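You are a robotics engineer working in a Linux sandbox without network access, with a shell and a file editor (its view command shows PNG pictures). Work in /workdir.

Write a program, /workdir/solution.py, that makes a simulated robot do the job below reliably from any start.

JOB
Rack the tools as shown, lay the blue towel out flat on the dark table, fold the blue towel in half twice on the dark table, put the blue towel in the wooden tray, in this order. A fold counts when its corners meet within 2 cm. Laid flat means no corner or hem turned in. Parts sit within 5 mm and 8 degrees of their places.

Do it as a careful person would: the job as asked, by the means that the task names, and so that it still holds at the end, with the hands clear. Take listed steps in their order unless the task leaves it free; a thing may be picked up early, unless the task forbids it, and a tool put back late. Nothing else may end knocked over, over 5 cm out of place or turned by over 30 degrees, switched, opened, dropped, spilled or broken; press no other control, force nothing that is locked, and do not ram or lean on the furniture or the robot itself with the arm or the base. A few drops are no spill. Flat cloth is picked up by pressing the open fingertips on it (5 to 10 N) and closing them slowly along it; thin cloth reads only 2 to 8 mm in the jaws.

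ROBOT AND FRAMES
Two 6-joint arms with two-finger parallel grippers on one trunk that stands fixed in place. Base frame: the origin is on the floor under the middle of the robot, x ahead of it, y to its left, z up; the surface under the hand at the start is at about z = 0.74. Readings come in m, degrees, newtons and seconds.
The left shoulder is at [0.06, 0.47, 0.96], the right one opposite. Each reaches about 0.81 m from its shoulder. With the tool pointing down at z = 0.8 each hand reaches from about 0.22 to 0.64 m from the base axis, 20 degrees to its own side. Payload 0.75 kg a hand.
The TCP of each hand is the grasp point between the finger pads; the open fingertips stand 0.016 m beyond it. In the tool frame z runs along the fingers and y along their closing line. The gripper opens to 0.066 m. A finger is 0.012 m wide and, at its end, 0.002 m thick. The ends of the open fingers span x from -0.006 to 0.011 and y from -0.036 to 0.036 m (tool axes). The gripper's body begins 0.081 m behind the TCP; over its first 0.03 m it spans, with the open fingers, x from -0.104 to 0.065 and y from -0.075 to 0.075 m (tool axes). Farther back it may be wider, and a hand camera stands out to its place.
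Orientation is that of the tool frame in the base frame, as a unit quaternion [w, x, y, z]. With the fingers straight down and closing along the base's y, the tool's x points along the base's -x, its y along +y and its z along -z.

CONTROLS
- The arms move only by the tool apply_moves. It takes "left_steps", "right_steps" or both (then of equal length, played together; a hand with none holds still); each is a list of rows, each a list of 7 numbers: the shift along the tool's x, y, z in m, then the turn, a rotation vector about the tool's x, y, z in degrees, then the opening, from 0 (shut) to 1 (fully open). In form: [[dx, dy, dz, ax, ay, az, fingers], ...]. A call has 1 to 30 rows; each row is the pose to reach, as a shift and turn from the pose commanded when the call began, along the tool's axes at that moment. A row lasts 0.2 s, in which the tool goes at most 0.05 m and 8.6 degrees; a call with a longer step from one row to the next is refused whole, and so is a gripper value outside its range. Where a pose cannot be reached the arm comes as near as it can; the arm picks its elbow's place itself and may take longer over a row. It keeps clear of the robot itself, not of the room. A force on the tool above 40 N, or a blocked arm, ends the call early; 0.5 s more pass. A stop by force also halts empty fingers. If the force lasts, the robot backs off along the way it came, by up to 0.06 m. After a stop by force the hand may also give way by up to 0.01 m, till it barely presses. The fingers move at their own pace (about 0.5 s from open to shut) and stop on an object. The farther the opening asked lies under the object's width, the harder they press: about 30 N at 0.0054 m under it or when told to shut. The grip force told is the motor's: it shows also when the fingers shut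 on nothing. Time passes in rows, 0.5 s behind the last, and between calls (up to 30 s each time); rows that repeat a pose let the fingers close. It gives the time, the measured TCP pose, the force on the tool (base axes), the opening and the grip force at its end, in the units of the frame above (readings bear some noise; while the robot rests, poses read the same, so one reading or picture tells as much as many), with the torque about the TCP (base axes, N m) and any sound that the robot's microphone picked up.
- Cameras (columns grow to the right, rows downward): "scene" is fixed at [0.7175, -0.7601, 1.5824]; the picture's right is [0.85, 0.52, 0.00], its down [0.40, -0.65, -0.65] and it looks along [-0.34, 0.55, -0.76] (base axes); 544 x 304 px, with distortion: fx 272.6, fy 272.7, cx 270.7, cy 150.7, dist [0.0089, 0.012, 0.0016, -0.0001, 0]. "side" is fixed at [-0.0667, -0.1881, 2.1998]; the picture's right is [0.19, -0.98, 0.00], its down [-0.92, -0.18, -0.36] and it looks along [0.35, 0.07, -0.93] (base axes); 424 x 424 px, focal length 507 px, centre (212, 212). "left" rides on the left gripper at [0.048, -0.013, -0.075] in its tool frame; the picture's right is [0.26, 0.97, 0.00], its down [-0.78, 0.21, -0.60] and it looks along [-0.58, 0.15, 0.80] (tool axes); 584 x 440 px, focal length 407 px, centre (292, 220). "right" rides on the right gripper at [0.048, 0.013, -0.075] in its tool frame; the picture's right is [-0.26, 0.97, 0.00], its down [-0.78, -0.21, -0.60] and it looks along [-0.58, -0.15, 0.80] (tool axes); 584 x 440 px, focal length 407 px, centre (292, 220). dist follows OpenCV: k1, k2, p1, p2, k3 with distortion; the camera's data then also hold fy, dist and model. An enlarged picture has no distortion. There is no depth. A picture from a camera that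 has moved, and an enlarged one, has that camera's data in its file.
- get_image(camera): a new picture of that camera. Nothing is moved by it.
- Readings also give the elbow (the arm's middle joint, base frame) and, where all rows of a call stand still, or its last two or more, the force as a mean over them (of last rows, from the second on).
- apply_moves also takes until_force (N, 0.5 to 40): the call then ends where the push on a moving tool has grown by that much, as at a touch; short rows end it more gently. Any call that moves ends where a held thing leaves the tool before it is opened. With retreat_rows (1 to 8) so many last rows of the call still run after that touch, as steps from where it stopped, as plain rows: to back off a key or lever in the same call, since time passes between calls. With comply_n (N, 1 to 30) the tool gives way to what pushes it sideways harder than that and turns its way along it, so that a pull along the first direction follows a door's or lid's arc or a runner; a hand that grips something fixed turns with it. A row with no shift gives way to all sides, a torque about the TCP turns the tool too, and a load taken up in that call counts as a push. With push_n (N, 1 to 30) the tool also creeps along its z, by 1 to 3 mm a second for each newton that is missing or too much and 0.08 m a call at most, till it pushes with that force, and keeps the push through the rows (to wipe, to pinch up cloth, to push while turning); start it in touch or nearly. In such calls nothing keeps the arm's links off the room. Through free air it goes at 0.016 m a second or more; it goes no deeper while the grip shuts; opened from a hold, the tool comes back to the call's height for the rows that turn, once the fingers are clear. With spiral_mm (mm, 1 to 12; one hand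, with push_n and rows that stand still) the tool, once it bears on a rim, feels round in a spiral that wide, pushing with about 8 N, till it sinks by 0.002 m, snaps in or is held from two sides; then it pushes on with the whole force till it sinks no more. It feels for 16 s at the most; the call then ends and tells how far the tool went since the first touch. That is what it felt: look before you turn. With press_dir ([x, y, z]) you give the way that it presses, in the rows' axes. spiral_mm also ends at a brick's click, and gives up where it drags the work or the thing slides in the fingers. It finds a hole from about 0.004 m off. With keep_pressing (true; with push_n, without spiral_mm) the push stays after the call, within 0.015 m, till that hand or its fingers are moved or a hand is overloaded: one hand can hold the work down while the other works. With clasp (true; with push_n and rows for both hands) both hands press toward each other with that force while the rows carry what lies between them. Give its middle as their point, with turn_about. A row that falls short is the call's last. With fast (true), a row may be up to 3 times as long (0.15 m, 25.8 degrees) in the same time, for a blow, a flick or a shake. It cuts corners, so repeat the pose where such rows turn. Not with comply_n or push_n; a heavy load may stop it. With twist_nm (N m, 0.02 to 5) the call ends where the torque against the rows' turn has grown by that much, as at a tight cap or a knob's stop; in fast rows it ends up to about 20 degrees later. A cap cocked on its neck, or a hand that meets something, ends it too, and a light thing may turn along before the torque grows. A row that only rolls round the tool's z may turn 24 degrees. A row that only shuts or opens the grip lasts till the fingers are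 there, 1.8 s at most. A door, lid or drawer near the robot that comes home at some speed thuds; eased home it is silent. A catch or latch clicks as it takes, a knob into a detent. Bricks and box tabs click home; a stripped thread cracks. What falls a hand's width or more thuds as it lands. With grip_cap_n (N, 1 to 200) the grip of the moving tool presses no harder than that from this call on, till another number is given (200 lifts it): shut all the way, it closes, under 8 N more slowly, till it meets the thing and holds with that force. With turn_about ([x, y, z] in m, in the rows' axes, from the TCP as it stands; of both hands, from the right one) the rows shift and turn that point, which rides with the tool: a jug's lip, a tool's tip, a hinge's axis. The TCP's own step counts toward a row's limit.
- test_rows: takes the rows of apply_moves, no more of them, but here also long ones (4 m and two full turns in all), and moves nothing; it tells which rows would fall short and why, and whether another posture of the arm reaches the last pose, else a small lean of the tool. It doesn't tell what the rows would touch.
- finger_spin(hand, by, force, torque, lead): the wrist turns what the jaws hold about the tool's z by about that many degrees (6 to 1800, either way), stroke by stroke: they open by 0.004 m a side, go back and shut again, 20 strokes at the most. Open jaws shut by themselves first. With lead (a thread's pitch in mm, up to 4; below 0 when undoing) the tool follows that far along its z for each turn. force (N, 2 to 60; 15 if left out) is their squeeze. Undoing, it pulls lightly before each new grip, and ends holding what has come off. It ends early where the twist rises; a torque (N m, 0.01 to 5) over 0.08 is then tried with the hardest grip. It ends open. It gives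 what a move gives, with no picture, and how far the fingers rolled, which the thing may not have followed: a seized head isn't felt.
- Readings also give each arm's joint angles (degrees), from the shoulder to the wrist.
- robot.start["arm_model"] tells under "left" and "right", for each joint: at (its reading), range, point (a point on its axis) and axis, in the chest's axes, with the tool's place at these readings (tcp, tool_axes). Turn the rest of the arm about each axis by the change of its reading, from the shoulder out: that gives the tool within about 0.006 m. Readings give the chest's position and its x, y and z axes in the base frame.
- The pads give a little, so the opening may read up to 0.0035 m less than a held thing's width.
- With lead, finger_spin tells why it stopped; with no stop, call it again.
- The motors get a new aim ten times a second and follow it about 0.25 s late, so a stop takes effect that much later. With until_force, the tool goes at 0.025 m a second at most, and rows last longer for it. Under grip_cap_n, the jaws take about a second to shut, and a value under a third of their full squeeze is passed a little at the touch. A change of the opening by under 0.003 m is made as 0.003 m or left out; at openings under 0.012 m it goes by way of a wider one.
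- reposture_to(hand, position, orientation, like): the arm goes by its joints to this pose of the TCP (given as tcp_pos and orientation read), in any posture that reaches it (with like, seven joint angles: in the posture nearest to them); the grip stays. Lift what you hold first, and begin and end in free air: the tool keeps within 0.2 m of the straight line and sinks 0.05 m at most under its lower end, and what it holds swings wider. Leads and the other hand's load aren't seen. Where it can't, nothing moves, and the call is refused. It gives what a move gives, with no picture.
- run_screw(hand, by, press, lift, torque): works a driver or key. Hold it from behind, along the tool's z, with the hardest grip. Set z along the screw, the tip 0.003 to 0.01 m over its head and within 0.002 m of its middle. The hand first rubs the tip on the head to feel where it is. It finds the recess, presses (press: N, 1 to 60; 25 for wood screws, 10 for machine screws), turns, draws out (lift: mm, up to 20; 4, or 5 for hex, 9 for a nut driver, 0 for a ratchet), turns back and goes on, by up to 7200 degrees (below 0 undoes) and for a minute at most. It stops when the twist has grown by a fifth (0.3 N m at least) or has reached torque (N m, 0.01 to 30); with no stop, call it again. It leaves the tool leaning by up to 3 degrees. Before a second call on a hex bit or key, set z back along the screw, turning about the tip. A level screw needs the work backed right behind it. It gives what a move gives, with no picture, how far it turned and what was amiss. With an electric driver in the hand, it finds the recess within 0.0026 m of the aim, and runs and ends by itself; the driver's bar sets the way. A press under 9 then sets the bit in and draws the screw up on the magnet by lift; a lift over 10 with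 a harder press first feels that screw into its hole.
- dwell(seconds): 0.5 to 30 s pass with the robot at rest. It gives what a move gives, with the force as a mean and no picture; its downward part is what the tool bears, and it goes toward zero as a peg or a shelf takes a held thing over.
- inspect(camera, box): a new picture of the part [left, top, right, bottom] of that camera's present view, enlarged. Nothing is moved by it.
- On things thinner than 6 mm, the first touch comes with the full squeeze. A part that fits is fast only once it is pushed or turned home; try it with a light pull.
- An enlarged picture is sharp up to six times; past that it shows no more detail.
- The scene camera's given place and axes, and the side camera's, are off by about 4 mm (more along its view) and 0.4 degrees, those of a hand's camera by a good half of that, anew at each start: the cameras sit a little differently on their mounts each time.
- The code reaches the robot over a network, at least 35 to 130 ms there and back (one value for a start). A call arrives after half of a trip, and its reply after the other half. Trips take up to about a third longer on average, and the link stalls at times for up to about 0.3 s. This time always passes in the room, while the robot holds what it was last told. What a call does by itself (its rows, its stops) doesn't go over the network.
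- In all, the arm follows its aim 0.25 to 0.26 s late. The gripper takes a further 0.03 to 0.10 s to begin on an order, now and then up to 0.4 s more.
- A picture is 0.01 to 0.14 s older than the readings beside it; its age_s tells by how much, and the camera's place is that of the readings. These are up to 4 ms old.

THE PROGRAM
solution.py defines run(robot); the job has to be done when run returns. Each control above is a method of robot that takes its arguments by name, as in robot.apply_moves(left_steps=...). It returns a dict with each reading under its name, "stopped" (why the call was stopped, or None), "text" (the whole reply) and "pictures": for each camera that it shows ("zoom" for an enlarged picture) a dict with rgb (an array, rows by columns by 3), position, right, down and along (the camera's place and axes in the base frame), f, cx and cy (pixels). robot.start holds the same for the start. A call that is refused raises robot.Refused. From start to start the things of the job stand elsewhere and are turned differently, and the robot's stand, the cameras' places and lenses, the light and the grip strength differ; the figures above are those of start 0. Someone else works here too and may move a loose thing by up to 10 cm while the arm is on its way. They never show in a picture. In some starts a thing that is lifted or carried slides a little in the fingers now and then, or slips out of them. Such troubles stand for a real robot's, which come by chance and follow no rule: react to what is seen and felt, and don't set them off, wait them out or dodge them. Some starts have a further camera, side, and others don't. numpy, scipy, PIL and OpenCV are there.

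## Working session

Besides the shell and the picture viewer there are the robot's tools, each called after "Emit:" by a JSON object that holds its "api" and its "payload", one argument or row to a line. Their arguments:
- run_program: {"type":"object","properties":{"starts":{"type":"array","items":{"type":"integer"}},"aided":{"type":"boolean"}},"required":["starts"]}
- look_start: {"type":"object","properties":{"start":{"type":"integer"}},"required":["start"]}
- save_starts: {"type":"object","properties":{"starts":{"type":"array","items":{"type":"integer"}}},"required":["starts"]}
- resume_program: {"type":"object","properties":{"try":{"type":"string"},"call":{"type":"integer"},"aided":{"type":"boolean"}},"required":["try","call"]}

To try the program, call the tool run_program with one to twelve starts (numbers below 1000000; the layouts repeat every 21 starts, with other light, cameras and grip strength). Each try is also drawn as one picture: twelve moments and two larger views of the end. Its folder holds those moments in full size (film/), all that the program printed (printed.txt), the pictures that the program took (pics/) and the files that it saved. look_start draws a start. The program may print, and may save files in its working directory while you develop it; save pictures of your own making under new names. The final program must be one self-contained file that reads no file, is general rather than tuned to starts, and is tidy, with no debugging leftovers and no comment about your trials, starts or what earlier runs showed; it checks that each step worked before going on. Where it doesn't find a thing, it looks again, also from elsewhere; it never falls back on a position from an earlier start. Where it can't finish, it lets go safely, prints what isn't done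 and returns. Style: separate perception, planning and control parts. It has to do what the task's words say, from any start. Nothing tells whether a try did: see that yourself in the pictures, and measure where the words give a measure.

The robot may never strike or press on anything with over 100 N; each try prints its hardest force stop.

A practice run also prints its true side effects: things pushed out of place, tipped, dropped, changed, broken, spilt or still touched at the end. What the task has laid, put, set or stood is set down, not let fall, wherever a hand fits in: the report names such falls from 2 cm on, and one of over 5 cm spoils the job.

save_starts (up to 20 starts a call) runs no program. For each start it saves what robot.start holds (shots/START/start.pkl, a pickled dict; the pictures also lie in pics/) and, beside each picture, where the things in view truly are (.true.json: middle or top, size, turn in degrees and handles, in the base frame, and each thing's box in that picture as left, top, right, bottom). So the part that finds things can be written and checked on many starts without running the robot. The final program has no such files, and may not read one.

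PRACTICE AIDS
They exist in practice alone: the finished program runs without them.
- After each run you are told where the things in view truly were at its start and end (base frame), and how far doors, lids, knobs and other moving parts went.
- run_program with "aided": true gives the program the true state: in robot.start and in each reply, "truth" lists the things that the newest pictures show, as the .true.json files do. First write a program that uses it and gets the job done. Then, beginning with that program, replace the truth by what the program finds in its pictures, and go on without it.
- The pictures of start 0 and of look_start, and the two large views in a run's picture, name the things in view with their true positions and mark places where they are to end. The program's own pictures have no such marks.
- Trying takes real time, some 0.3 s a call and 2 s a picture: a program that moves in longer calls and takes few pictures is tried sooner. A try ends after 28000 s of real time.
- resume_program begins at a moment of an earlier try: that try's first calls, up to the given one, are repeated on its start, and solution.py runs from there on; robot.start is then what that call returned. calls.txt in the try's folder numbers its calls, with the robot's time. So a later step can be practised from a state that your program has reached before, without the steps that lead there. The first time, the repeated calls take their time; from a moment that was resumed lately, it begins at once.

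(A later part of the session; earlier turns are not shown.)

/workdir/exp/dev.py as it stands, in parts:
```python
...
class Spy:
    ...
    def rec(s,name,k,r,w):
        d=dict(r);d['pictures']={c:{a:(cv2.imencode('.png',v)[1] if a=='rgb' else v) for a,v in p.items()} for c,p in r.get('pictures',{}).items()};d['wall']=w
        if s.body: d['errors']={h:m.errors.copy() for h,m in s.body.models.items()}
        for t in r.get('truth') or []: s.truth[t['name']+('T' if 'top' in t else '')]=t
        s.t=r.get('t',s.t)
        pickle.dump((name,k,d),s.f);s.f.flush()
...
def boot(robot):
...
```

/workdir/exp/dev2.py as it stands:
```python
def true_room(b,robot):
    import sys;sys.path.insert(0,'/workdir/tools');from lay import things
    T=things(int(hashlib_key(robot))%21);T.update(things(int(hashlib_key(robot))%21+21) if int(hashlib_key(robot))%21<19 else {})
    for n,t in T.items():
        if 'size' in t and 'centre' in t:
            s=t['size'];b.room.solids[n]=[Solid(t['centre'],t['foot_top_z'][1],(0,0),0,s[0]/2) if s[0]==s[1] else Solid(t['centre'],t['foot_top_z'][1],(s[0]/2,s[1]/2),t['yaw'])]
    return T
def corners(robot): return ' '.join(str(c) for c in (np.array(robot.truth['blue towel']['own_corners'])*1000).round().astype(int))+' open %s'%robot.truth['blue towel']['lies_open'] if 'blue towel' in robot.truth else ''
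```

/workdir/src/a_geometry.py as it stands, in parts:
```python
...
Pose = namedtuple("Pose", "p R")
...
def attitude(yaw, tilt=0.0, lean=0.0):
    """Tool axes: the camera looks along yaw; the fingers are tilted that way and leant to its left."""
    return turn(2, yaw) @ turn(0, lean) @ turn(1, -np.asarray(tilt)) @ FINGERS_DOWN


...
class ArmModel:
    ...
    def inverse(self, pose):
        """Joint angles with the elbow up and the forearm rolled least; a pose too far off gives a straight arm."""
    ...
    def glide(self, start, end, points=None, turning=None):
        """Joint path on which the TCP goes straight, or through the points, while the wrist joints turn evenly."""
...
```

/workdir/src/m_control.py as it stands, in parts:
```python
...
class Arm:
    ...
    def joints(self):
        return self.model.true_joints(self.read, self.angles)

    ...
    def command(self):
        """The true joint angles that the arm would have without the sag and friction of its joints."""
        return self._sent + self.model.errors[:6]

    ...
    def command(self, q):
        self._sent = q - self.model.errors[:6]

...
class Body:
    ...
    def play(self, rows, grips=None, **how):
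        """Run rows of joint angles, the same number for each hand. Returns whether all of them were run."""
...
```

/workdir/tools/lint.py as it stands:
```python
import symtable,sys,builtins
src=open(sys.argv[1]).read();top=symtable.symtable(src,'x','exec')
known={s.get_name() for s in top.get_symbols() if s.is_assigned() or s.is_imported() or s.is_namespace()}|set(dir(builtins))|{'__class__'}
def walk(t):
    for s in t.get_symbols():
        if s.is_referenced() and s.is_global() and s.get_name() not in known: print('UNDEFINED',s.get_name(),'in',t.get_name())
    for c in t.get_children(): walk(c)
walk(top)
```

```bash
cd /workdir && cat src/b_views.py src/d_thing_sight.py 
```

```text
# ======================================================================================
# Perception: views and calibration
# ======================================================================================

# One open finger's outline: (x, y, z) in the tool frame, y counted outward from its pad.
FINGER_SHAPE = np.array([[x, y, z] for z, xs, ys in ((0.017, (-0.007, 0.007), (0.0, 0.003)),
                                                     (-0.020, (-0.019, 0.019), (0.0, 0.013)),
                                                     (-0.050, (-0.029, 0.029), (0.0, 0.020)))
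                         for x in xs for y in ys])


class Chart:
    """A level grid over the table; rows run along x and columns along y."""

    def __init__(self, low, high, step):
        self.low, self.step = np.array(low[:2], float), step
        self.shape = tuple(int(n) + 1 for n in np.round((np.array(high[:2]) - self.low) / step))

    @classmethod
    def around(cls, centre, radius, step):
        return cls(np.asarray(centre)[:2] - radius, np.asarray(centre)[:2] + radius, step)

    def place(self, cells):
        return self.low + np.asarray(cells, float) * self.step

    def cell(self, xy):
        return (np.asarray(xy)[..., :2] - self.low) / self.step

    def places(self):
        return self.place(np.moveaxis(np.indices(self.shape), 0, -1))

    def sample(self, image, xy, outside=0.0):
        cells = np.moveaxis(self.cell(xy), -1, 0)
        return ndimage.map_coordinates(image.astype(np.float32), cells, order=1, cval=outside)


class View:
    """One picture with its camera. A hand camera's pose follows the calibration of its arm."""

    def __init__(self, picture, model=None, opening=MAX_OPENING):
        self.rgb = np.ascontiguousarray(picture["rgb"], np.uint8)
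        self.K = np.array([[picture["f"], 0.0, picture["cx"] - 0.5],
                           [0.0, picture.get("fy", picture["f"]), picture["cy"] - 0.5], [0.0, 0.0, 1.0]])
        if "dist" in picture:
            self.rgb = cv2.undistort(self.rgb, self.K, np.array(picture["dist"], float))
        self.size = self.rgb.shape[1::-1]
        self.model, self.pose = model, camera_pose(picture)
        self.clear = np.ones(self.rgb.shape[:2], np.uint8)
        self.edges = None
        if model is not None:
            self.joints = model.camera_joints(self.pose)
            self.update()
            self._hide_fingers(opening)

    def update(self):
        self.pose = self.model.true_camera(self.joints)
        self.tool = self.model.forward(self.joints + self.model.errors[:6])

    def _hide_fingers(self, opening):
        for side in (-1.0, 1.0):
            shape = (FINGER_SHAPE + [0.0, opening / 2, 0.0]) * [1.0, side, 1.0]
            self.hide(self.tool.p + shape @ self.tool.R.T, 8)

    def hide(self, points, margin=0):
        """Mark the outline of these points as blocked."""
        pixels, depth = self.project(points)
        if (depth > 0.005).sum() >= 3:
            hull = cv2.convexHull(np.clip(pixels[depth > 0.005], -5000, 5000).astype(np.int32))
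            cv2.fillPoly(self.clear, [hull], 0)
            cv2.polylines(self.clear, [hull], True, 0, 2 * margin + 1)

    def hide_balls(self, centres, radii):
        pixels, depth = self.project(centres)
        for pixel, distance, radius in zip(pixels, depth, radii):
            if distance > radius and np.abs(pixel).max() < 5000:
                cv2.circle(self.clear, tuple(int(n) for n in pixel), int(self.K[0, 0] * (1.2 * radius + 0.005) / distance), 0, -1)

    def project(self, points):
        c = (np.asarray(points) - self.pose.p) @ self.pose.R @ self.K.T
        return c[..., :2] / np.maximum(c[..., 2:], 1e-6), c[..., 2]

    def rays(self, pixels):
        """Directions in the camera's own axes, scaled to unit depth."""
        return at_height(pixels, 1.0) @ np.linalg.inv(self.K).T

    def on_level(self, pixels, z):
        d = self.rays(pixels) @ self.pose.R.T
        return self.pose.p + d * ((z - self.pose.p[2]) / d[..., 2])[..., None]

    def sample(self, image, pixels):
        """Values of a picture-sized array at these pixels; zero outside."""
        flat = np.asarray(pixels, np.float32).reshape(-1, 2)
        count = len(flat)
        grid = np.concatenate([flat, np.zeros((-count % 1024, 2), np.float32)]).reshape(-1, 1024, 2)
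        values = cv2.remap(image, np.clip(grid, -9, 9999), None, cv2.INTER_LINEAR)
        return values.reshape((-1,) + image.shape[2:])[:count].reshape(np.shape(pixels)[:-1] + image.shape[2:])

    def sees(self, points):
        pixels, depth = self.project(points)
        return (self.sample(self.clear, pixels) > 0) & (depth > 0.01)

    def homography(self, chart, z):
        plane = np.array([[0.0, chart.step, chart.low[0]], [chart.step, 0.0, chart.low[1]], [0.0, 0.0, z]])
        return self.K @ self.pose.R.T @ (plane - np.outer(self.pose.p, UP))

    def flatten(self, image, chart, z=TABLE_Z):
        """A picture-sized array as it would lie on the chart at this height."""
        return cv2.warpPerspective(image, self.homography(chart, z), chart.shape[::-1],
                                   flags=cv2.INTER_LINEAR | cv2.WARP_INVERSE_MAP)

    def steep_part(self, sine):
        """Mask of the clear pixels that look down at least this steeply."""
        rays = self.rays(np.moveaxis(np.indices(self.clear.shape)[::-1], 0, -1).astype(np.float32))
        return self.clear * (unit(rays) @ self.pose.R[2] < -sine)

    def coverage(self, chart, z=TABLE_Z, sine=0.25):
        """Which cells of the chart the view shows."""
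        ahead = (at_height(chart.places(), z) - self.pose.p) @ self.pose.R[:, 2] > 0
        return (self.flatten(self.steep_part(sine) * 255, chart, z) > 250) & ahead


def masked_blur(image, mask, sigma):
    weight = mask.astype(np.float32)
    total = cv2.GaussianBlur(weight, (0, 0), sigma) + 1e-4
    if image.ndim == 3:
        weight, total = weight[..., None], total[..., None]
    return cv2.GaussianBlur(image * weight, (0, 0), sigma) / total


def grain_map(view, chart):
    """The table's grain on the chart with even contrast, and the mask of where it is seen."""
    rgb = view.rgb.astype(np.float32)
    wood = (rgb[..., 0] > 1.08 * rgb[..., 2]).astype(np.uint8) * 255
    mask = view.coverage(chart, sine=0.45) & (view.flatten(wood, chart) > 128)
    mask = cv2.erode(mask.astype(np.uint8), np.ones((3, 3), np.uint8))
    shade = view.flatten(cv2.GaussianBlur(np.log(rgb[..., 1:].mean(2) + 10), (0, 0), 0.6), chart)
    grain = np.clip(masked_blur(shade, mask, 0.8) - masked_blur(shade, mask, 4.0), -0.08, 0.08)
    grain *= mask / np.sqrt(masked_blur(grain * grain, mask, 8.0) + 1e-5)
    return grain.astype(np.float16), mask


def match_grain(first, second, search, half=13):
    """Cells (column, row) of the same spots of grain in two maps, or None if they do not agree."""
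    both = cv2.erode(first[1] & second[1], np.ones((2 * half - 5,) * 2, np.uint8))
    border = half + search + 1
    cells = np.argwhere(both[border:-border:12, border:-border:12]) * 12 + border
    pairs = []
    for r, c in cells[np.random.default_rng(0).permutation(len(cells))[:60]]:
        patch = first[0][r - half:r + half + 1, c - half:c + half + 1].astype(np.float32)
        area = second[0][r - border + 1:r + border, c - border + 1:c + border].astype(np.float32)
        _, peak, _, (x, y) = cv2.minMaxLoc(cv2.matchTemplate(area, patch, cv2.TM_CCORR) / patch.size)
        if peak < 0.3 or not (0 < x < 2 * search and 0 < y < 2 * search):
            continue
        s = cv2.matchTemplate(area[y - 1:y + 2 * half + 2, x - 1:x + 2 * half + 2], patch, cv2.TM_CCOEFF_NORMED)
        mixed = (s[2, 2] + s[0, 0] - s[0, 2] - s[2, 0]) / 4
        curvature = np.array([[s[1, 2] - 2 * s[1, 1] + s[1, 0], mixed], [mixed, s[2, 1] - 2 * s[1, 1] + s[0, 1]]])
        if s[1, 1] < 0.5 or np.linalg.eigvalsh(curvature).max() > -0.01:
            continue
        rest = -np.linalg.solve(curvature, [(s[1, 2] - s[1, 0]) / 2, (s[2, 1] - s[0, 1]) / 2])
        if np.abs(rest).max() <= 1:
            pairs.append([(c, r), (c + x - search + rest[0], r + y - search + rest[1])])
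    if len(pairs) < 9:
        return None
    pairs = np.array(pairs, float)
    _, agree = cv2.findHomography(pairs[:, 0], pairs[:, 1], cv2.RANSAC, 1.2)
    return pairs[agree[:, 0] > 0] if agree is not None and agree.sum() >= 9 else None


def calibrate(models, views):
    """Fit both arms' errors so that all hand views agree on the table's grain.

    Returns the number of agreeing matches for each hand.
    """
    chart = Chart((0.19, -0.80), (1.05, 0.80), 0.00125)
    spread = np.tile([4.0] * 6 + [0.002] * 3 + [0.25] * 3, 2)
    of_hand = [np.array([v.model.hand == hand for v in views]) for hand in HANDS]
    joints = np.array([v.joints for v in views])
    counts = {hand: 0 for hand in HANDS}
    for search, scales in ((56, (30.0, 10.0, 3.0, 1.0)), (16, (3.0, 1.0, 0.5)), (4, (0.5, 0.4))):
        maps = [grain_map(v, chart) for v in views]
        owners, rays = [], []
        for i in range(len(views)):
            for j in range(i):
                overlap = (maps[i][1][::8, ::8] & maps[j][1][::8, ::8]).sum()
                pairs = match_grain(maps[i], maps[j], search) if overlap > 80 else None
                if pairs is not None:
                    spots = at_height(chart.place(pairs[..., ::-1]), TABLE_Z)
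                    rays.append(np.stack([views[k].rays(views[k].project(spots[:, n])[0])
                                          for n, k in enumerate((i, j))], 1))
                    owners += [(i, j)] * len(pairs)
        if not owners:
            break
        owners, rays = np.array(owners), np.concatenate(rays)

        def residuals(x):
            places, axes = np.zeros((len(views), 3)), np.zeros((len(views), 3, 3))
            for hand, mine, errors in zip(HANDS, of_hand, x.reshape(2, 12)):
                places[mine], axes[mine] = models[hand].true_camera(joints[mine], errors)
            d = np.einsum("nkij,nkj->nki", axes[owners], rays)
            depth = (TABLE_Z - places[owners, 2]) / d[..., 2]
            spots = places[owners, :2] + d[..., :2] * depth[..., None]
            misses = (spots[:, 0] - spots[:, 1]) * (views[0].K[0, 0] / depth.mean(1))[:, None]
            return np.concatenate([misses.ravel(), 2.0 * x / spread])

        x = np.concatenate([models[hand].errors for hand in HANDS])
        for scale in scales:
            x = gauss_newton(residuals, x, spread * 1e-3, 3, scale, 2 * len(owners))
        agree = length(residuals(x)[:2 * len(owners)].reshape(-1, 2)) < 1.0
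        for hand, mine, errors in zip(HANDS, of_hand, x.reshape(2, 12)):
            models[hand].errors = errors
            counts[hand] = int((agree & mine[owners].all(1)).sum())
        for view in views:
            view.update()
    return counts


# ======================================================================================
# Perception: finding the rigid things
# ======================================================================================

Sighting = namedtuple("Sighting", "pose fit")


def standing(place, yaw=0.0):
    return Pose(at_height(place, TABLE_Z), turn(2, yaw))


def edge_field(image):
    """The edges of a colour image with even contrast, as the cosine and sine of twice their normal's angle."""
    dx, dy = (cv2.Sobel(image, cv2.CV_32F, *order) / 8.0 for order in ((1, 0), (0, 1)))
    field = np.dstack([(dx * dx - dy * dy).sum(-1), 2.0 * (dx * dy).sum(-1)])
    return field / (cv2.GaussianBlur(np.hypot(field[..., 0], field[..., 1]), (0, 0), 1.5) + 0.03)[..., None]


def normal_code(tangents):
    """What the edge field holds on an edge that runs this way."""
    x, y = np.moveaxis(unit(tangents), -1, 0)
    return np.stack([y * y - x * x, -2.0 * x * y], -1)


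def soft_picture(view, sigma):
    return cv2.GaussianBlur(np.sqrt(view.rgb.astype(np.float32) + 8.0), (0, 0), sigma)


def edge_pyramid(view):
    if view.edges is None:
        view.edges = [edge_field(soft_picture(view, 0.8)) * view.clear[..., None]]
        for _ in range(4):
            view.edges.append(cv2.pyrDown(view.edges[-1]))
    return view.edges


def edge_support(shape, poses, view):
    """How well the view shows the contour at each of these poses, which are much alike: a sum, and the number of its points."""
    edges = shape.contour((view.pose.p - poses.p[0]) @ poses.R[0])
    points = poses.p[0] + edges[:, :3] @ poses.R[0].T
    seen = view.sees(points)
    if seen.sum() < 8:
        return np.zeros(len(poses.p)), 0
    pixels = view.project(poses.p[:, None] + edges[seen, :3] @ np.swapaxes(poses.R, 1, 2))[0]
    code = normal_code(view.project(points[seen] + 1e-4 * edges[seen, 3:] @ poses.R[0].T)[0] - pixels[0])
    level = int(np.clip(np.log2(length(pixels - pixels[0]).mean() + 1e-6) - 0.5, 0, 4))
    return (view.sample(edge_pyramid(view)[level], pixels / 2 ** level) * code).sum((1, 2)), seen.sum()


def fit_of(shape, pose, views):
    """About 1 if all of the contour that is in view shows at this pose, about 0 if the thing is not there."""
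    total, count = np.sum([[s[0], n] for view in views for s, n in [edge_support(shape, Pose(pose.p[None], pose.R[None]), view)]], 0)
    return total / (count + 20.0)


def align(shape, pose, views, spread, about=None):
    """The pose nearby at which the shape fits the views best.

    spread tells how far it may be shifted along and turned about the axes of a frame, by default the thing's own.
    """
    about, spread = about or pose, np.array(spread, float)
    random = np.random.default_rng(0)
    mean, covariance = np.zeros(6), np.eye(6)

    def moved(steps):
        R = about.R @ from_rotvec(steps[..., 3:] * spread[3:]) @ about.R.T
        return Pose(about.p + (steps[..., :3] * spread[:3]) @ about.R.T + R @ (pose.p - about.p), R @ pose.R)

    for _ in range(5 + 3 * np.count_nonzero(spread)):
        steps = np.vstack([mean, random.multivariate_normal(mean, covariance, 40 * np.count_nonzero(spread))]) * (spread > 0)
        sums, counts = zip(*(edge_support(shape, moved(steps), view) for view in views))
        best = steps[np.argsort(0.002 * (steps ** 2).sum(1) - np.sum(sums, 0) / (sum(counts) + 20.0))[:len(steps) // 6]]
        covariance = 0.25 * covariance + 0.75 * (best - mean).T @ (best - mean) / len(best)
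        mean = best.mean(0)
    return Sighting(moved(mean), fit_of(shape, moved(mean), views))


def align_standing(shape, pose, views, shift=0.003):
    return align(shape, pose, views, (shift, shift, 0.0, 0.0, 0.0, 500.0 * shift * (shape.period > 0)))


def level_field(views, chart, z):
    """The edges that the views agree on at this height, on the chart."""
    total, weight = np.zeros(chart.shape + (2,), np.float32), np.full(chart.shape, 0.7, np.float32)
    for view in views:
        seen = cv2.erode(view.coverage(chart, z, 0.35).astype(np.uint8), disc(2))
        if seen.any():
            blur = max(0.4 * chart.step * view.K[0, 0] / (view.pose.p[2] - z), 0.6)
            total += edge_field(view.flatten(soft_picture(view, blur), chart, z)) * seen[..., None]
            weight += seen
    return cv2.GaussianBlur(total / weight[..., None], (0, 0), 0.8)


def red_spots(views, chart, z):
    """From 0 to 1: how much each cell looks like a small spot that is redder than wood or copper."""
    total, weight = np.zeros(chart.shape, np.float32), np.full(chart.shape, 0.3, np.float32)
    for view in views:
        red, green, blue = np.moveaxis(soft_picture(view, 1.0) ** 2, -1, 0)
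        tint, seen = view.flatten((red - green - 1.2 * np.abs(green - blue)) / red, chart, z), view.coverage(chart, z, 0.35)
        total += seen * np.clip(8.0 * (tint - np.maximum(masked_blur(tint, seen, 0.01 / chart.step), 0.0)), 0.0, 1.0)
        weight += seen
    return cv2.GaussianBlur(total / weight, (0, 0), 0.002 / chart.step)


def likely_places(shape, views, chart, allowed, count):
    """The poses on the allowed cells of the chart where the shape's level edges show best."""
    edges = shape.level_edges
    half = int(shape.reach / chart.step) + 2
    wide = Chart(chart.low - half * chart.step, chart.place(np.array(chart.shape) - 1 + half), chart.step)
    fields = {z: level_field(views, wide, TABLE_Z + z) for z in np.unique(edges[:, 2])}
    red = None if shape.red_spot is None else red_spots(views, wide, TABLE_Z + shape.red_spot[2])
    best, best_yaw = np.full((2,) + chart.shape, -1.0, np.float32)
    for yaw in np.arange(0.0, shape.period + 1e-6, np.degrees(2.0 * chart.step / shape.reach)):
        R = turn(2, yaw)[:2, :2]
        cells, code = np.round(edges[:, :2] @ R.T / chart.step).astype(int) + half, normal_code((edges[:, 3:5] @ R.T)[:, ::-1])
        score = np.zeros(chart.shape, np.float32)
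        for z, field in fields.items():
            kernel = np.zeros((2 * half + 1,) * 2 + (2,), np.float32)
            np.add.at(kernel, tuple(cells[edges[:, 2] == z].T), code[edges[:, 2] == z])
            score += cv2.matchTemplate(field, kernel, cv2.TM_CCORR)
        if red is not None:
            row, column = np.round(R @ shape.red_spot[:2] / chart.step).astype(int) + half
            score *= red[row:row + chart.shape[0], column:column + chart.shape[1]]
        best_yaw[score > best] = yaw
        best = np.maximum(best, score)
    best *= allowed
    peaks = np.argwhere((best == ndimage.maximum_filter(best, int(0.02 / chart.step))) & (best > 0.4 * best.max()))
    peaks = sorted(peaks, key=lambda cell: -best[tuple(cell)])[:count]
    return [standing(chart.place(cell), best_yaw[tuple(cell)]) for cell in peaks]


def nearest_views(shape, pose, views, count=5):
    """The views that show the most of a thing at this pose from the nearest."""
    points = pose.p + shape.edges[::3, :3] @ pose.R.T
    return sorted(views, key=lambda view: -view.sees(points).mean() / length(view.pose.p - pose.p))[:count]


def find(shape, views, low, high, taken):
    """The best sighting of a thing that stands between these corners and off the solids that are taken; or None."""
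    chart = Chart(low, high, max(0.0015, shape.reach / 45))
    places = chart.places()
    allowed = np.all([np.ones(chart.shape, bool)] + [solid.ground_distance(places) > 0.008 for solid in taken], 0)
    sightings = [align_standing(shape, pose, nearest_views(shape, pose, views)) for pose in likely_places(shape, views, chart, allowed, 3)]
    return max(sightings, key=lambda sighting: sighting.fit, default=None)


def solids_of(shape, pose):
    yaw = bearing(pose.R[:, 0])
    return [Solid(pose.p + pose.R @ (x, y, 0.0), pose.p[2] + top, (a, b), yaw, radius) for x, y, a, b, radius, top in shape.blocks]
```

```bash
cd /workdir && cat src/g_planning.py 
```

```text
# ======================================================================================
# Planning: free space, postures and routes
# ======================================================================================

class Solid:
    """An upright block with rounded edges; with no half sizes it is a cylinder."""

    def __init__(self, centre, top, half=(0.0, 0.0), yaw=0.0, radius=0.0):
        self.centre, self.top, self.half = np.array(centre[:2], float), top, np.array(half)
        self.axes, self.radius = turn(2, yaw)[:2, :2], radius

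    def rim(self):
        return self.centre + (square_rim(9) * 2.0 * self.half) @ self.axes.T

    def ground_distance(self, points):
        return box_distance((points[..., :2] - self.centre) @ self.axes, self.half) - self.radius

    def distance(self, points):
        aside, above = self.ground_distance(points), points[..., 2] - self.top
        return np.hypot(np.maximum(aside, 0.0), np.maximum(above, 0.0)) + np.minimum(np.maximum(aside, above), 0.0)


class Room:
    """The things that the arms have to keep clear of, by name."""

    def __init__(self):
        self.solids = {"base plate": [Solid((0.0, 0.0), 0.835, (0.185, 0.61))]}
        self.wall_y = 0.65

    def distance(self, points, ignore=()):
        nearest = self.wall_y - points[..., 1]
        for name, solids in self.solids.items():
            for solid in solids if name not in ignore else ():
                nearest = np.minimum(nearest, solid.distance(points))
        return nearest

    def crowding(self, centre, way, half, margin, over=TABLE_Z):
        """A cost for rectangles on the table: 1 for each thing above that height that they just touch, 0 beyond the margin."""
        cost = 0.0
        for name, solids in self.solids.items():
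            for solid in solids if name != "base plate" else ():
                if solid.top > over:
                    offsets = solid.rim() - centre[:, None]
                    local = np.stack([(offsets * axis[:, None]).sum(-1) for axis in (way, across(way))], -1)
                    cost += (np.maximum(margin - box_distance(local, half).min(-1) + solid.radius, 0.0) / margin) ** 2
        return cost


Choice = namedtuple("Choice", "index posture cost")


class Planner:
    """Chooses postures and routes for one arm. Postures are true joint angles, paths are arrays of them."""

    FINGERS = 2 * len(FINGER_BALLS)

    def __init__(self, arm, other_arm, room):
        self.arm, self.model, self.other_arm, self.room = arm, arm.model, other_arm, room
        self.load = np.zeros((0, 4))

    def clearance(self, q, opening=None, ignore=(), touch_table=False, other=None):
        """The least gap between the arm, with its load, and anything else.

        The other arm counts at its present posture, at the one given, or with other=False not at all.
        """
        centres, radii = self.model.balls(q, self.arm.grip if opening is None else opening)
        above_table = centres[..., 2] - radii - TABLE_Z
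        gaps = np.minimum(self.room.distance(centres, ignore) - radii, 1.0)
        first = self.FINGERS if touch_table else 0
        gaps = np.minimum(gaps.min(-1), above_table[..., first:].min(-1))
        if len(self.load):
            tool = self.model.forward(q)
            load = tool.p[..., None, :] + self.load[:, :3] @ np.swapaxes(tool.R, -1, -2)
            gaps = np.minimum(gaps, (self.room.distance(load, ignore) - self.load[:, 3]).min(-1))
        if other is not False:
            gaps = np.minimum(gaps, self.gap_to_other(q, self.other_arm.joints if other is None else other))
        return gaps

    def gap_to_other(self, q, other):
        centres, radii = self.model.balls(q, self.arm.grip)
        theirs, their_radii = self.other_arm.model.balls(other, self.other_arm.grip)
        squares = (centres ** 2).sum(-1)[..., None] + (theirs ** 2).sum(-1)[..., None, :] - 2.0 * centres @ np.swapaxes(theirs, -1, -2)
        return (np.sqrt(np.abs(squares)) - radii[:, None] - their_radii).min((-1, -2)) - 0.012

    def usable(self, poses):
        """Postures for the poses, and their ease; a nearly straight wrist counts as uneasy."""
        q = self.model.inverse(poses)
        return q, np.minimum(self.model.ease(q), np.abs(q[..., 4]) - 10.0)

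    def ranked(self, poses, cost, gap=0.03, most=1, **how):
        """The cheapest of the poses that the arm reaches with room to spare."""
        q, ease = self.usable(poses)
        cost = cost + 0.1 * np.maximum(12.0 - ease, 0.0)
        order, free = np.array([i for i in np.argsort(cost) if ease[i] > 0], int), []
        for part in np.array_split(order, len(order) // 60 + 1):
            if len(free) < most:
                free += list(part[self.clearance(q[part], **how) >= gap])
        return [Choice(i, q[i], cost[i]) for i in free[:most]]

    def choose(self, poses, cost, gap=0.03, **how):
        return next(iter(self.ranked(poses, cost, gap, **how)), None)

    def is_smooth(self, path):
        ease = self.model.ease(path)
        return ease.min() > min(ease[0], 0.0) - 3.0 and np.abs(np.diff(path, axis=0)).max() < 20.0

    def route(self, goal, gap=0.03, **how):
        """A path to the goal posture: straight if that is free, else over the things or round by the shoulder."""
        start = self.arm.command
        a, b = self.model.forward(start).p, self.model.forward(goal).p
        t = np.linspace(0.0, 1.0, 2 * PATH_POINTS)
        ends = np.minimum(self.clearance(np.array([start, goal]), **how), gap) - 0.004
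        best = None
        for height, inward in ((0.0, 0.0), (0.95, 0.0), (1.02, 0.0), (1.10, 0.0), (1.02, 0.1), (1.10, 0.15), (1.2, 0.1)):
            up_a, up_b = (at_height(p, max(p[2], height)) for p in (a, b))
            middle = (up_a + up_b) / 2
            corners = np.array([a, up_a, middle + inward * at_height(unit((self.model.shoulder - middle)[:2]), 0.0), up_b, b])
            along = np.append(0.0, np.cumsum(length(np.diff(corners, axis=0)) + 1e-5))
            points = np.stack([np.interp(t * along[-1], along, c) for c in corners.T], -1)
            turning = np.clip((t * along[-1] - 0.6 * along[1]) / (0.4 * along[3] + 0.6 * (along[4] - along[1])), 0.0, 1.0)
            path = self.model.glide(start, goal, points, turning)
            if not self.is_smooth(path):
                path = np.linspace(start, goal, len(t))
            needed = np.minimum(gap - 0.004, np.minimum(ends[0] + 0.25 * length(points - a), ends[1] + 0.25 * length(points - b)))
            spare = (self.clearance(path, **how) - needed).min()
            if spare >= 0:
                return path
            if best is None or spare > best[0]:
                best = spare, path
        if best is None or best[0] < -0.6 * gap:
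            raise Trouble("the %s arm finds no free way" % self.arm.hand)
        return best[1]

    def viewpoint(self, target, distance, pitch=15.0, yaw=None, avoid=()):
        """A posture that shows the target about so; sights near those to avoid cost more. None if out of reach."""
        heading = self.model.heading(target)
        yaws, pitches, distances = options(heading + np.arange(-120, 121, 15), np.arange(-5, 61, 5), np.array([0.85, 1.0, 1.2]) * distance)
        poses = self.model.looking_at(target, yaws, pitches, distances)
        cost = np.abs(pitches - pitch) / 12 + np.abs(distances / distance - 1.0) * 3 + np.abs(wrap(yaws - (heading if yaw is None else yaw))) / 90
        sights = unit(poses.p + poses.R @ self.model.mount.p - target)
        for place in avoid:
            cost += 6.0 * np.maximum(1.0 - length(sights - unit(place - target)) / 0.45, 0.0)
        found = self.choose(poses, cost, gap=0.04, opening=MAX_OPENING)
        return None if found is None else found[1]


def choose_together(planners, choices, gap=0.012):
    """One of its choices for each hand: the cheapest that keep the arms apart. None if there are none."""
    if not all(choices.values()):
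        return None
    if len(choices) == 1:
        return {hand: ranking[0] for hand, ranking in choices.items()}
    pairs = sorted(product(choices["left"], choices["right"]), key=lambda pair: pair[0].cost + pair[1].cost)
    for first in range(0, len(pairs), 100):
        part = pairs[first:first + 100]
        apart = planners["left"].gap_to_other(*(np.array([choice.posture for choice in side]) for side in zip(*part))) >= gap
        if apart.any():
            return dict(zip(HANDS, part[np.argmax(apart)]))
    return None
```

```bash
cd /workdir && f(){ grep -v -E "seek|matches" runs/034_start$1/o.txt | sed -E 's/lag \[[^]]*\]//; s/ +/ /g; s/\[ /[/g; s/([0-9]\.[0-9])[0-9]{2,}/\1/g' | cut -c1-150; }; echo S7; f 7 | head -50; echo S20; f 20 | sed -n '/RACK strainer/,/RACK jigger/p'
```

```text
S7
[27 27s] missing []
[27 27s] == RACK shaker left -37.5 -135.0 0.6
[29 60s] sight shaker 1.15 [-0.3 -0.8 0. ]
[31 61s] sight shaker 1.03 [-0.0 0.3 0. ]
[32 62s] miss [0.5 -0.4 1.6] [-0.2 -0.2 -0.1] F [1. -0. 1.]
[33 63s] miss [-0.9 0.5 0.3] [-0.1 -0. 0.3] F [0. -1. 1.]
[34 64s] miss [-0.5 0.4 -1. ] [-0. -0.2 -0.2] F [1. -0. 3.]
[36 66s] gripped left pos [432.6 149.1 831.1] F [-0.4 0.2 2.7] w 0.0 29.1
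[38 68s] held 0.98 [-0.5 -0.2 0.0] [0.2 -1. -0.1] est-true [-2.2 -3.9 -0.2] tilt 1.4/1
[40 71s] held 0.94 [-0.0 0.0 0.0] [-0.5 0. -2. ] est-true [-0.7 -5.9 -1. ] tilt 1.7/2
[40 71s] stand 0.82 [-0.3 -0.5 0. ] est-true [-2.5 -5.4 0.5] tilt 0.0/0
[41 72s] miss [0.6 1.3 -3.3] [0.1 0.2 -0.2] F [2. -1. -0.]
[42 72s] held 1.02 [-0.0 0.0 -0.0] [-0.1 0. -0.5] est-true [-1.4 -5.6 -1.4] tilt 0.3/0
[42 72s] stand 0.87 [-0.1 0.0 0. ] est-true [-2.6 -5.4 0.5] tilt 0.0/0
[43 73s] miss [-0.1 1.6 -5.4] [0.2 0.2 0.2] F [7. -4. 0.]
[44 74s] miss [-0.7 1.3 -2.4] [0.2 0.3 0.1] F [-0. 1. -2.]
[45 74s] above est-true [-1.3 -5.9 -1.4] tilt 0.4/0
[46 76s] miss [0.4 -0.4 16.7] [-0.3 -0.5 -0.4] F [2. -1. -0.]
[47 77s] miss [0.4 -0.6 2.8] [-0.5 -0.9 -0.4] F [2. -1. 1.]
[48 77s] in est-true [-1.3 -6.4 -1.2] tilt 1.1/1
[51 80s] check 0.95 [2.0 -1.3 0. ] est-true [-1.4 -5.7 -2. ] tilt 0.0/0 SEAT [-1.2 -0.1] foot 0.7 tilt 0
[51 80s] stand 0.94 [-0.1 0.0 0. ] est-true [-2.8 -5.4 0.5] tilt 0.0/0
[51 80s] == RACK strainer left -30.0 -135.0 0.9
[54 84s] sight strainer 0.81 [-0.9 -0.9 0. ]
[56 85s] sight strainer 0.82 [0.3 0.0 0. ]
[57 87s] miss [-0.2 -0.2 -0.6] [-0. -0.3 -0.3] F [-0. 1. 0.]
[58 88s] miss [-1.2 0.6 -0.3] [0.2 0.3 0.1] F [-0. 0. 3.]
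[59 88s] miss [0.3 -0.8 1.5] [-0.1 -0.1 -0.1] F [-0. 0. 2.]
[61 90s] gripped left pos [449.6 242.9 792. ] F [0.6 -0.5 1.5] w 0.0 29.8
[63 92s] held 0.74 [-2.9 0.2 4.5] [0.2 0.3 0. ] est-true [0.8 -4.1 -3.9] tilt 2.6/2
[65 95s] held 0.78 [-0.0 0.1 0.0 ] [-1.6 0. -0.9] est-true [1.2 -5.9 -4.1] tilt 2.0/1
[65 95s] stand 0.00 [0.0 -0.0 0. ] est-true [-2.8 -5.4 0.5] tilt 0.0/0
[66 96s] miss [2.5 -0.5 3.2] [-0.2 -0.3 0. ] F [2. -1. 2.]
[67 96s] held 0.80 [-0.0 0.0 0.0] [-0.3 0. -0.3] est-true [0.7 -6. -4.3] tilt 0.4/1
[67 96s] stand 0.00 [0.0 -0.0 0. ] est-true [-2.8 -5.4 0.5] tilt 0.0/0
[68 97s] miss [2.3 2.8 -0.9] [0. -0.3 -0.2] F [8. -3. 6.]
[69 98s] miss [2.2 2.9 2.1] [-0. -0.3 0.2] F [7. -2. 4.]
[70 98s] above est-true [1.3 -5.7 -3.8] tilt 0.3/1
[71 100s] miss [2. 2.3 12.9] [-0.2 -0.2 0.3] F [5. -1. 5.]
[72 102s] miss [2. 1.6 12.2] [-0.3 -0.4 0.3] F [5. -2. 6.]
[73 104s] miss [4.1 -1.5 11.7] [-1. -1.8 0.2] F [5. -2. 11.]
[74 105s] miss [8.9 -4. 10.6] [-2. -3.8 0.1] F [5. -2. 19.]
[75 105s] in est-true [2.9 -7.7 -3.9] tilt 4.3/4
[77 109s] ! {'stopped': 'stopped in row 5 (left hand): the held thing left the tool; the commanded pose is now the measured one'}
[78 109s] check 0.16 [-0.8 -2.6 0. ] est-true [-46.9 281.7 93. ] tilt 0.0/122 SEAT [-292.6 35.6] foot 0.7 tilt 122
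[78 109s] stand 0.63 [-1.08 3.4 0. ] est-true [-2.9 -1.9 0.5] tilt 0.0/0
[78 109s] == RACK cap left -120.0 -135.0 1.6
[81 114s] sight cap 1.11 [-0.3 -0.2 0. ]
[83 115s] sight cap 1.15 [0.2 -0.1 0. ]
[84 116s] miss [2.9 -1.3 0.3] [-0.3 -0.8 -0.1] F [0. 0. 3.]
S20
[51 82s] == RACK strainer left -7.5 157.5 0.3
[54 86s] sight strainer 0.88 [0.3 -0.2 0. ]
[56 88s] sight strainer 0.82 [-0.0 0.0 0. ]
[57 89s] miss [1.1 0.6 -0.4] [-0.1 -0.2 -0.1] F [2. -0. 2.]
[58 90s] miss [0. 0.6 0.3] [-0. 0. -0.] F [2. -0. 2.]
[59 91s] miss [-0.6 0.9 -0.1] [-0. 0. -0.] F [1. 0. 2.]
[61 93s] gripped left pos [384. 435.4 791.3] F [0.1 0.5 6.6] w 0.0 33.4
[63 95s] held 0.71 [-0.4 0.2 2.0] [-0.3 0.6 -1.8] est-true [-3.5 -1.7 -2.1] tilt 2.1/2
[65 98s] held 0.76 [0.0 0.0 -0.1] [-0.3 0. -1.4] est-true [-4.2 -2.3 -1.5] tilt 1.2/1
[65 98s] stand 0.19 [-0.1 -0.9 0. ] est-true [-5.6 -2.8 0.5] tilt 0.0/0
[66 99s] miss [1.4 -1.1 4.2] [0.1 -0.2 0. ] F [2. -1. 2.]
[67 99s] held 0.78 [-0.0 -0.0 0.0] [-0.4 0. -2.5] est-true [-3.6 -3. -1.8] tilt 0.3/1
[67 99s] stand 0.11 [-0.8 -0.5 0. ] est-true [-6.3 -2.4 0.5] tilt 0.0/0
[68 101s] miss [1.7 3.2 1.5] [0.3 -0.7 0.1] F [6. -0. 10.]
[69 102s] miss [2. 3.7 4.3] [-0.1 -0.8 -0.1] F [1. 0. 10.]
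[70 102s] above est-true [-2.8 -3.5 -2.7] tilt 0.8/1
[71 104s] miss [1.6 4. 15.3] [-0. -0.6 0. ] F [-1. 2. 6.]
[72 105s] miss [1.5 4.2 15.1] [-0. -0.6 0.2] F [2. 1. 7.]
[73 107s] miss [3.9 4.1 13.4] [-0.3 -1.3 0.3] F [4. 0. 13.]
[74 109s] miss [7.7 4.8 12. ] [-0.5 -2.9 0.5] F [3. 1. 21.]
[75 109s] in est-true [-1. -3.6 -2.8] tilt 3.0/5
[76 111s] ! {'left hand out of reach, approached as far as the arm can': "row 1 (row 1: the arm can't take that pose from this posture; short by 0.0 m
[78 113s] check 0.13 [1.1 0.3 0. ] est-true [-108. 132.1 95. ] tilt 0.0/0 SEAT [-85.1 146. ] foot 0.7 tilt 0
[78 113s] stand 0.25 [1.6 -0.9 0. ] est-true [-3.8 -2.8 0.5] tilt 0.0/0
[78 113s] == RACK cap left -45.0 157.5 0.4
[81 118s] sight cap 0.81 [0.2 -0.2 0. ]
[83 119s] sight cap 0.86 [-0.6 0.3 0. ]
[84 120s] miss [2.1 -1. 1.1] [-0.3 -0.4 0.1] F [1. -1. 1.]
[85 121s] miss [-1.3 1.5 -0.6] [0.3 0.3 -0.1] F [-1. 1. 2.]
[86 122s] miss [-1.3 1.6 -1.5] [0.3 0.5 -0. ] F [-2. 3. 3.]
[88 124s] gripped left pos [468.7 105.4 760.8] F [1.4 -1.3 2.2] w 0.0 33.2
[90 126s] held 1.03 [-0.1 0.0 -1.1] [0.4 0.1 -1.7] est-true [-6.4 -2.5 1.2] tilt 2.2/2
[92 130s] held 0.90 [-0.0 -0.1 0.2] [0. 0.3 0.5] est-true [-5.2 -2.4 0.4] tilt 1.4/1
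[92 130s] stand 0.12 [0.7 -2.6 0. ] est-true [-4.7 -4.5 0.5] tilt 0.0/0
[93 131s] miss [2.9 -0.3 3.9] [-0. -0.2 -0. ] F [1. -1. 3.]
[94 131s] held 0.90 [-0.0 0.0 0.0] [-0.1 0.1 0.8] est-true [-4.9 -3. 0.2] tilt 0.3/1
[94 131s] stand 0.04 [-2.1 0.6 0. ] est-true [-7.7 -1.2 0.5] tilt 0.0/0
[95 132s] miss [-2. 1.1 -11.9] [0.4 1.2 0. ] F [4. -1. 0.]
[96 133s] miss [-0.7 0.3 -7.9] [0.1 0.5 0. ] F [10. -2. -1.]
[97 133s] above est-true [-4.9 -2.6 0.5] tilt 0.5/1
[98 135s] miss [-0.9 0.2 -5. ] [0. 0. -0.] F [10. -2. -0.]
[99 137s] miss [1. -0.1 -15. ] [-0.2 -0.8 0.1] F [7. -1. 0.]
[100 138s] miss [1.9 -5.7 -37.8] [-0.6 -1.8 -0.3] F [3. -1. 3.]
[101 140s] miss [9.5 -12.6 -48.8] [-1.3 -4.2 -1. ] F [2. -2. 13.]
[102 140s] in est-true [-4.9 -2.7 -0.3] tilt 4.4/1
[103 142s] ! {'left hand out of reach, approached as far as the arm can': "row 1 (row 1: the arm can't take that pose from this posture; short by 0.0 
[105 144s] check 0.21 [2.7 -2.3 0. ] est-true [-113.3 79.8 129.4] tilt 0.0/0 SEAT [-100.8 97.8] foot 0.7 tilt 0
[105 144s] stand 0.14 [-1.2 -1.1 0. ] est-true [-6.8 -3. 0.5] tilt 0.0/0
[105 144s] == RACK jigger left -45.0 150.0 0.3
```

```bash
cd /workdir && cat tools/build.sh && cat > exp/j1.py <<'E'
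TMAX=400
def main(robot):
    b,views=boot(robot);h='left';a=b.arms[h];m=b.models[h];rec=[]
    def go(q,n=1):
        b.play({h:np.tile(q,(n,1))});rec.append((a.command.copy(),a.joints.copy(),a.force.copy(),np.array(b.reply[h+'_wrist_torque']),a.pose))
    rng=np.random.default_rng(1)
    for p,yaw in (((.56,.27,.97),-110.),((.62,.15,.97),-135.),((.40,.40,.97),0.)):
        q=m.inverse(Pose(np.array(p),attitude(yaw,0.)));b.glide({h:q},hold=2);rec.append(None)
        for s in list(np.arange(1,7))+list(np.arange(5,-7,-1))+list(np.arange(-5,1)):
            go(q+.35*s*np.array([1,1,-1,1,1,1]))
        for k in range(20): go(q+rng.normal(0,1.2,6),1+k%2)
        go(q,6)
    pickle.dump(rec,open('rec.pkl','wb'))
E
tools/build.sh exp/j1.py
```

```text
#!/bin/bash
cd /workdir; (echo 'import os;os.environ["OMP_NUM_THREADS"]=os.environ["OPENBLAS_NUM_THREADS"]="1"'; cat src/*.py exp/dev.py exp/dev2.py exp/dev3.py "$@") > solution.py; python3 -m py_compile solution.py
python3 tools/lint.py solution.py; echo -n 0 > exp/counter
```

Emit:
{"api": "run_program", "payload": {
  "starts": [0,7,20,4],
  "aided": true
}}

```text
start 0: the program ran to its end; ended at 27 s after 31 calls; force stops 0; side effects: none; picture: runs/035_start0/film.png
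truly, at the start (base frame, m): tool stand middle [0.554, 0.269, 0.766], turned 87.0 degrees; small shaker middle [0.391, 0.386, 0.789], turned 84.0 degrees; copper jigger middle [0.427, 0.275, 0.776], turned -155.0 degrees; walnut muddler middle [0.436, 0.089, 0.816], turned 58.0 degrees; short bar spoon middle [0.296, 0.269, 0.757], turned -87.0 degrees; strainer top middle [0.337, 0.116, 0.764], turned -5.0 degrees; shaker cap middle [0.588, 0.047, 0.751], turned -72.0 degrees; blue towel middle [0.646, -0.452, 0.76], its own corners [[0.686, -0.499, 0.745], [0.738, -0.41, 0.745], [0.731, -0.408, 0.767], [0.584, -0.558, 0.741]], 22% lying open; dark table top [0.63, -0.1, 0.74], turned -90.0 degrees; wooden tray top [0.37, -0.467, 0.746], turned -88.0 degrees; spoon rest middle [0.296, 0.274, 0.748], turned -87.0 degrees; wooden tray middle [0.37, -0.467, 0.755], turned -88.0 degrees
truly, at the end (base frame, m): tool stand middle [0.554, 0.269, 0.766], turned 87.0 degrees; small shaker middle [0.391, 0.386, 0.789], turned 84.0 degrees; copper jigger middle [0.427, 0.275, 0.776], turned -155.0 degrees; walnut muddler middle [0.436, 0.089, 0.816], turned 58.0 degrees; short bar spoon middle [0.296, 0.269, 0.757], turned -87.0 degrees; strainer top middle [0.337, 0.116, 0.764], turned -5.0 degrees; shaker cap middle [0.588, 0.047, 0.751], turned -72.0 degrees; blue towel middle [0.646, -0.452, 0.76], its own corners [[0.686, -0.499, 0.745], [0.738, -0.41, 0.745], [0.731, -0.408, 0.767], [0.584, -0.558, 0.741]], 22% lying open; dark table top [0.63, -0.1, 0.74], turned -90.0 degrees; wooden tray top [0.37, -0.467, 0.746], turned -88.0 degrees; leaflet middle [0.742, 0.242, 0.873], turned -87.0 degrees; spoon rest middle [0.296, 0.274, 0.748], turned -87.0 degrees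; wooden tray middle [0.37, -0.467, 0.755], turned -88.0 degrees
           ~~~~~~~~~~~~^^
Refused: row 1 steps farther than a row can; nothing moved

wall 30 cpu 0

start 7: the program ran to its end; ended at 27 s after 31 calls; force stops 0; side effects: none; picture: runs/035_start7/film.png
truly, at the start (base frame, m): tool stand middle [0.589, 0.232, 0.766], turned 106.0 degrees; small shaker middle [0.436, 0.151, 0.789], turned -167.0 degrees; copper jigger middle [0.566, 0.514, 0.776], turned 152.0 degrees; walnut muddler middle [0.513, 0.417, 0.816], turned 57.0 degrees; short bar spoon middle [0.293, 0.318, 0.757], turned -91.0 degrees; strainer top middle [0.452, 0.247, 0.764], turned -67.0 degrees; shaker cap middle [0.357, 0.331, 0.751], turned 112.0 degrees; blue towel middle [0.653, -0.302, 0.76], its own corners [[0.707, -0.349, 0.742], [0.746, -0.25, 0.752], [0.662, -0.241, 0.781], [0.595, -0.405, 0.741]], 19% lying open; dark table top [0.63, 0.0, 0.74], turned -90.0 degrees; wooden tray top [0.38, -0.399, 0.746], turned -94.0 degrees; wooden tray middle [0.38, -0.399, 0.755], turned -94.0 degrees
truly, at the end (base frame, m): tool stand middle [0.589, 0.232, 0.766], turned 106.0 degrees; small shaker middle [0.436, 0.151, 0.789], turned -167.0 degrees; copper jigger middle [0.566, 0.514, 0.776], turned 152.0 degrees; walnut muddler middle [0.513, 0.417, 0.816], turned 57.0 degrees; short bar spoon middle [0.293, 0.318, 0.757], turned -91.0 degrees; strainer top middle [0.452, 0.247, 0.764], turned -67.0 degrees; shaker cap middle [0.357, 0.331, 0.751], turned 112.0 degrees; blue towel middle [0.653, -0.302, 0.76], its own corners [[0.707, -0.349, 0.742], [0.746, -0.25, 0.752], [0.662, -0.241, 0.781], [0.595, -0.405, 0.741]], 19% lying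 open; dark table top [0.63, 0.0, 0.74], turned -90.0 degrees; wooden tray top [0.38, -0.399, 0.746], turned -94.0 degrees; wooden tray middle [0.38, -0.399, 0.755], turned -94.0 degrees; leaflet middle [0.857, 0.196, 0.873], turned -96.0 degrees; spoon rest middle [0.293, 0.323, 0.748], turned -91.0 degrees
           ~~~~~~~~~~~~^^
Refused: row 1 steps farther than a row can; nothing moved

wall 30 cpu 0

start 20: the program ran to its end; ended at 28 s after 31 calls; force stops 0; side effects: none; picture: runs/035_start20/film.png
truly, at the start (base frame, m): tool stand middle [0.569, 0.347, 0.766], turned -171.0 degrees; small shaker middle [0.508, 0.536, 0.789], turned -36.0 degrees; copper jigger middle [0.378, 0.14, 0.776], turned -75.0 degrees; walnut muddler middle [0.37, 0.255, 0.816], turned -172.0 degrees; short bar spoon middle [0.299, 0.321, 0.757], turned -95.0 degrees; strainer top middle [0.39, 0.436, 0.764], turned -120.0 degrees; shaker cap middle [0.475, 0.107, 0.751], turned -107.0 degrees; blue towel middle [0.619, -0.326, 0.76], its own corners [[0.639, -0.394, 0.744], [0.725, -0.347, 0.741], [0.67, -0.313, 0.788], [0.501, -0.377, 0.741]], 22% lying open; dark table top [0.63, 0.0, 0.74], turned -90.0 degrees; wooden tray top [0.381, -0.374, 0.746], turned -93.0 degrees; spoon rest middle [0.299, 0.326, 0.748], turned -95.0 degrees; wooden tray middle [0.381, -0.374, 0.755], turned -93.0 degrees
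truly, at the end (base frame, m): tool stand middle [0.569, 0.347, 0.766], turned -171.0 degrees; small shaker middle [0.508, 0.536, 0.789], turned -36.0 degrees; copper jigger middle [0.378, 0.14, 0.776], turned -75.0 degrees; walnut muddler middle [0.37, 0.255, 0.816], turned -172.0 degrees; short bar spoon middle [0.299, 0.321, 0.757], turned -95.0 degrees; strainer top middle [0.39, 0.436, 0.764], turned -120.0 degrees; shaker cap middle [0.475, 0.107, 0.751], turned -107.0 degrees; blue towel middle [0.619, -0.326, 0.76], its own corners [[0.639, -0.394, 0.744], [0.725, -0.347, 0.741], [0.67, -0.313, 0.788], [0.501, -0.377, 0.741]], 22% lying open; dark table top [0.63, 0.0, 0.74], turned -90.0 degrees; wooden tray top [0.381, -0.374, 0.746], turned -93.0 degrees; leaflet middle [0.871, 0.263, 0.873], turned -90.0 degrees; wooden tray middle [0.381, -0.374, 0.755], turned -93.0 degrees; spoon rest middle [0.299, 0.326, 0.748], turned -95.0 degrees
           ~~~~~~~~~~~~^^
Refused: row 1 steps farther than a row can; nothing moved

wall 32 cpu 0

start 4: the program ran to its end; ended at 27 s after 31 calls; force stops 0; side effects: none; picture: runs/035_start4/film.png
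truly, at the start (base frame, m): tool stand middle [0.583, 0.441, 0.766], turned 70.0 degrees; small shaker middle [0.453, 0.499, 0.789], turned -90.0 degrees; copper jigger middle [0.37, 0.49, 0.776], turned -103.0 degrees; walnut muddler middle [0.312, 0.558, 0.816], turned -27.0 degrees; short bar spoon middle [0.292, 0.31, 0.757], turned -90.0 degrees; strainer top middle [0.447, 0.381, 0.764], turned 92.0 degrees; shaker cap middle [0.551, 0.163, 0.751], turned 43.0 degrees; blue towel middle [0.629, -0.228, 0.762], its own corners [[0.642, -0.298, 0.748], [0.732, -0.254, 0.741], [0.711, -0.175, 0.741], [0.541, -0.28, 0.741]], 20% lying open; dark table top [0.63, 0.05, 0.74], turned -90.0 degrees; wooden tray top [0.367, -0.27, 0.746], turned -90.0 degrees; spoon rest middle [0.292, 0.315, 0.748], turned -90.0 degrees; wooden tray middle [0.367, -0.27, 0.755], turned -90.0 degrees
truly, at the end (base frame, m): tool stand middle [0.583, 0.441, 0.766], turned 70.0 degrees; small shaker middle [0.453, 0.499, 0.789], turned -90.0 degrees; copper jigger middle [0.37, 0.49, 0.776], turned -103.0 degrees; walnut muddler middle [0.312, 0.558, 0.816], turned -27.0 degrees; short bar spoon middle [0.292, 0.31, 0.757], turned -90.0 degrees; strainer top middle [0.447, 0.381, 0.764], turned 92.0 degrees; shaker cap middle [0.551, 0.163, 0.751], turned 43.0 degrees; blue towel middle [0.629, -0.228, 0.762], its own corners [[0.642, -0.298, 0.748], [0.732, -0.254, 0.741], [0.711, -0.175, 0.741], [0.541, -0.28, 0.741]], 20% lying open; dark table top [0.63, 0.05, 0.74], turned -90.0 degrees; wooden tray top [0.367, -0.27, 0.746], turned -90.0 degrees; leaflet middle [0.851, 0.39, 0.873], turned -84.0 degrees; spoon rest middle [0.292, 0.315, 0.748], turned -90.0 degrees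; wooden tray middle [0.367, -0.27, 0.755], turned -90.0 degrees
           ~~~~~~~~~~~~^^
Refused: row 1 steps farther than a row can; nothing moved

wall 30 cpu 0
```

```bash
cd /workdir && sed -i 's/go(q+rng.normal(0,1.2,6),1+k%2)/go(q+rng.uniform(-1,1,6)*[.8,1.2,1.2,1,1.2,1],1+k%2)/' exp/j1.py && tools/build.sh exp/j1.py
```

```text
(no output)
```

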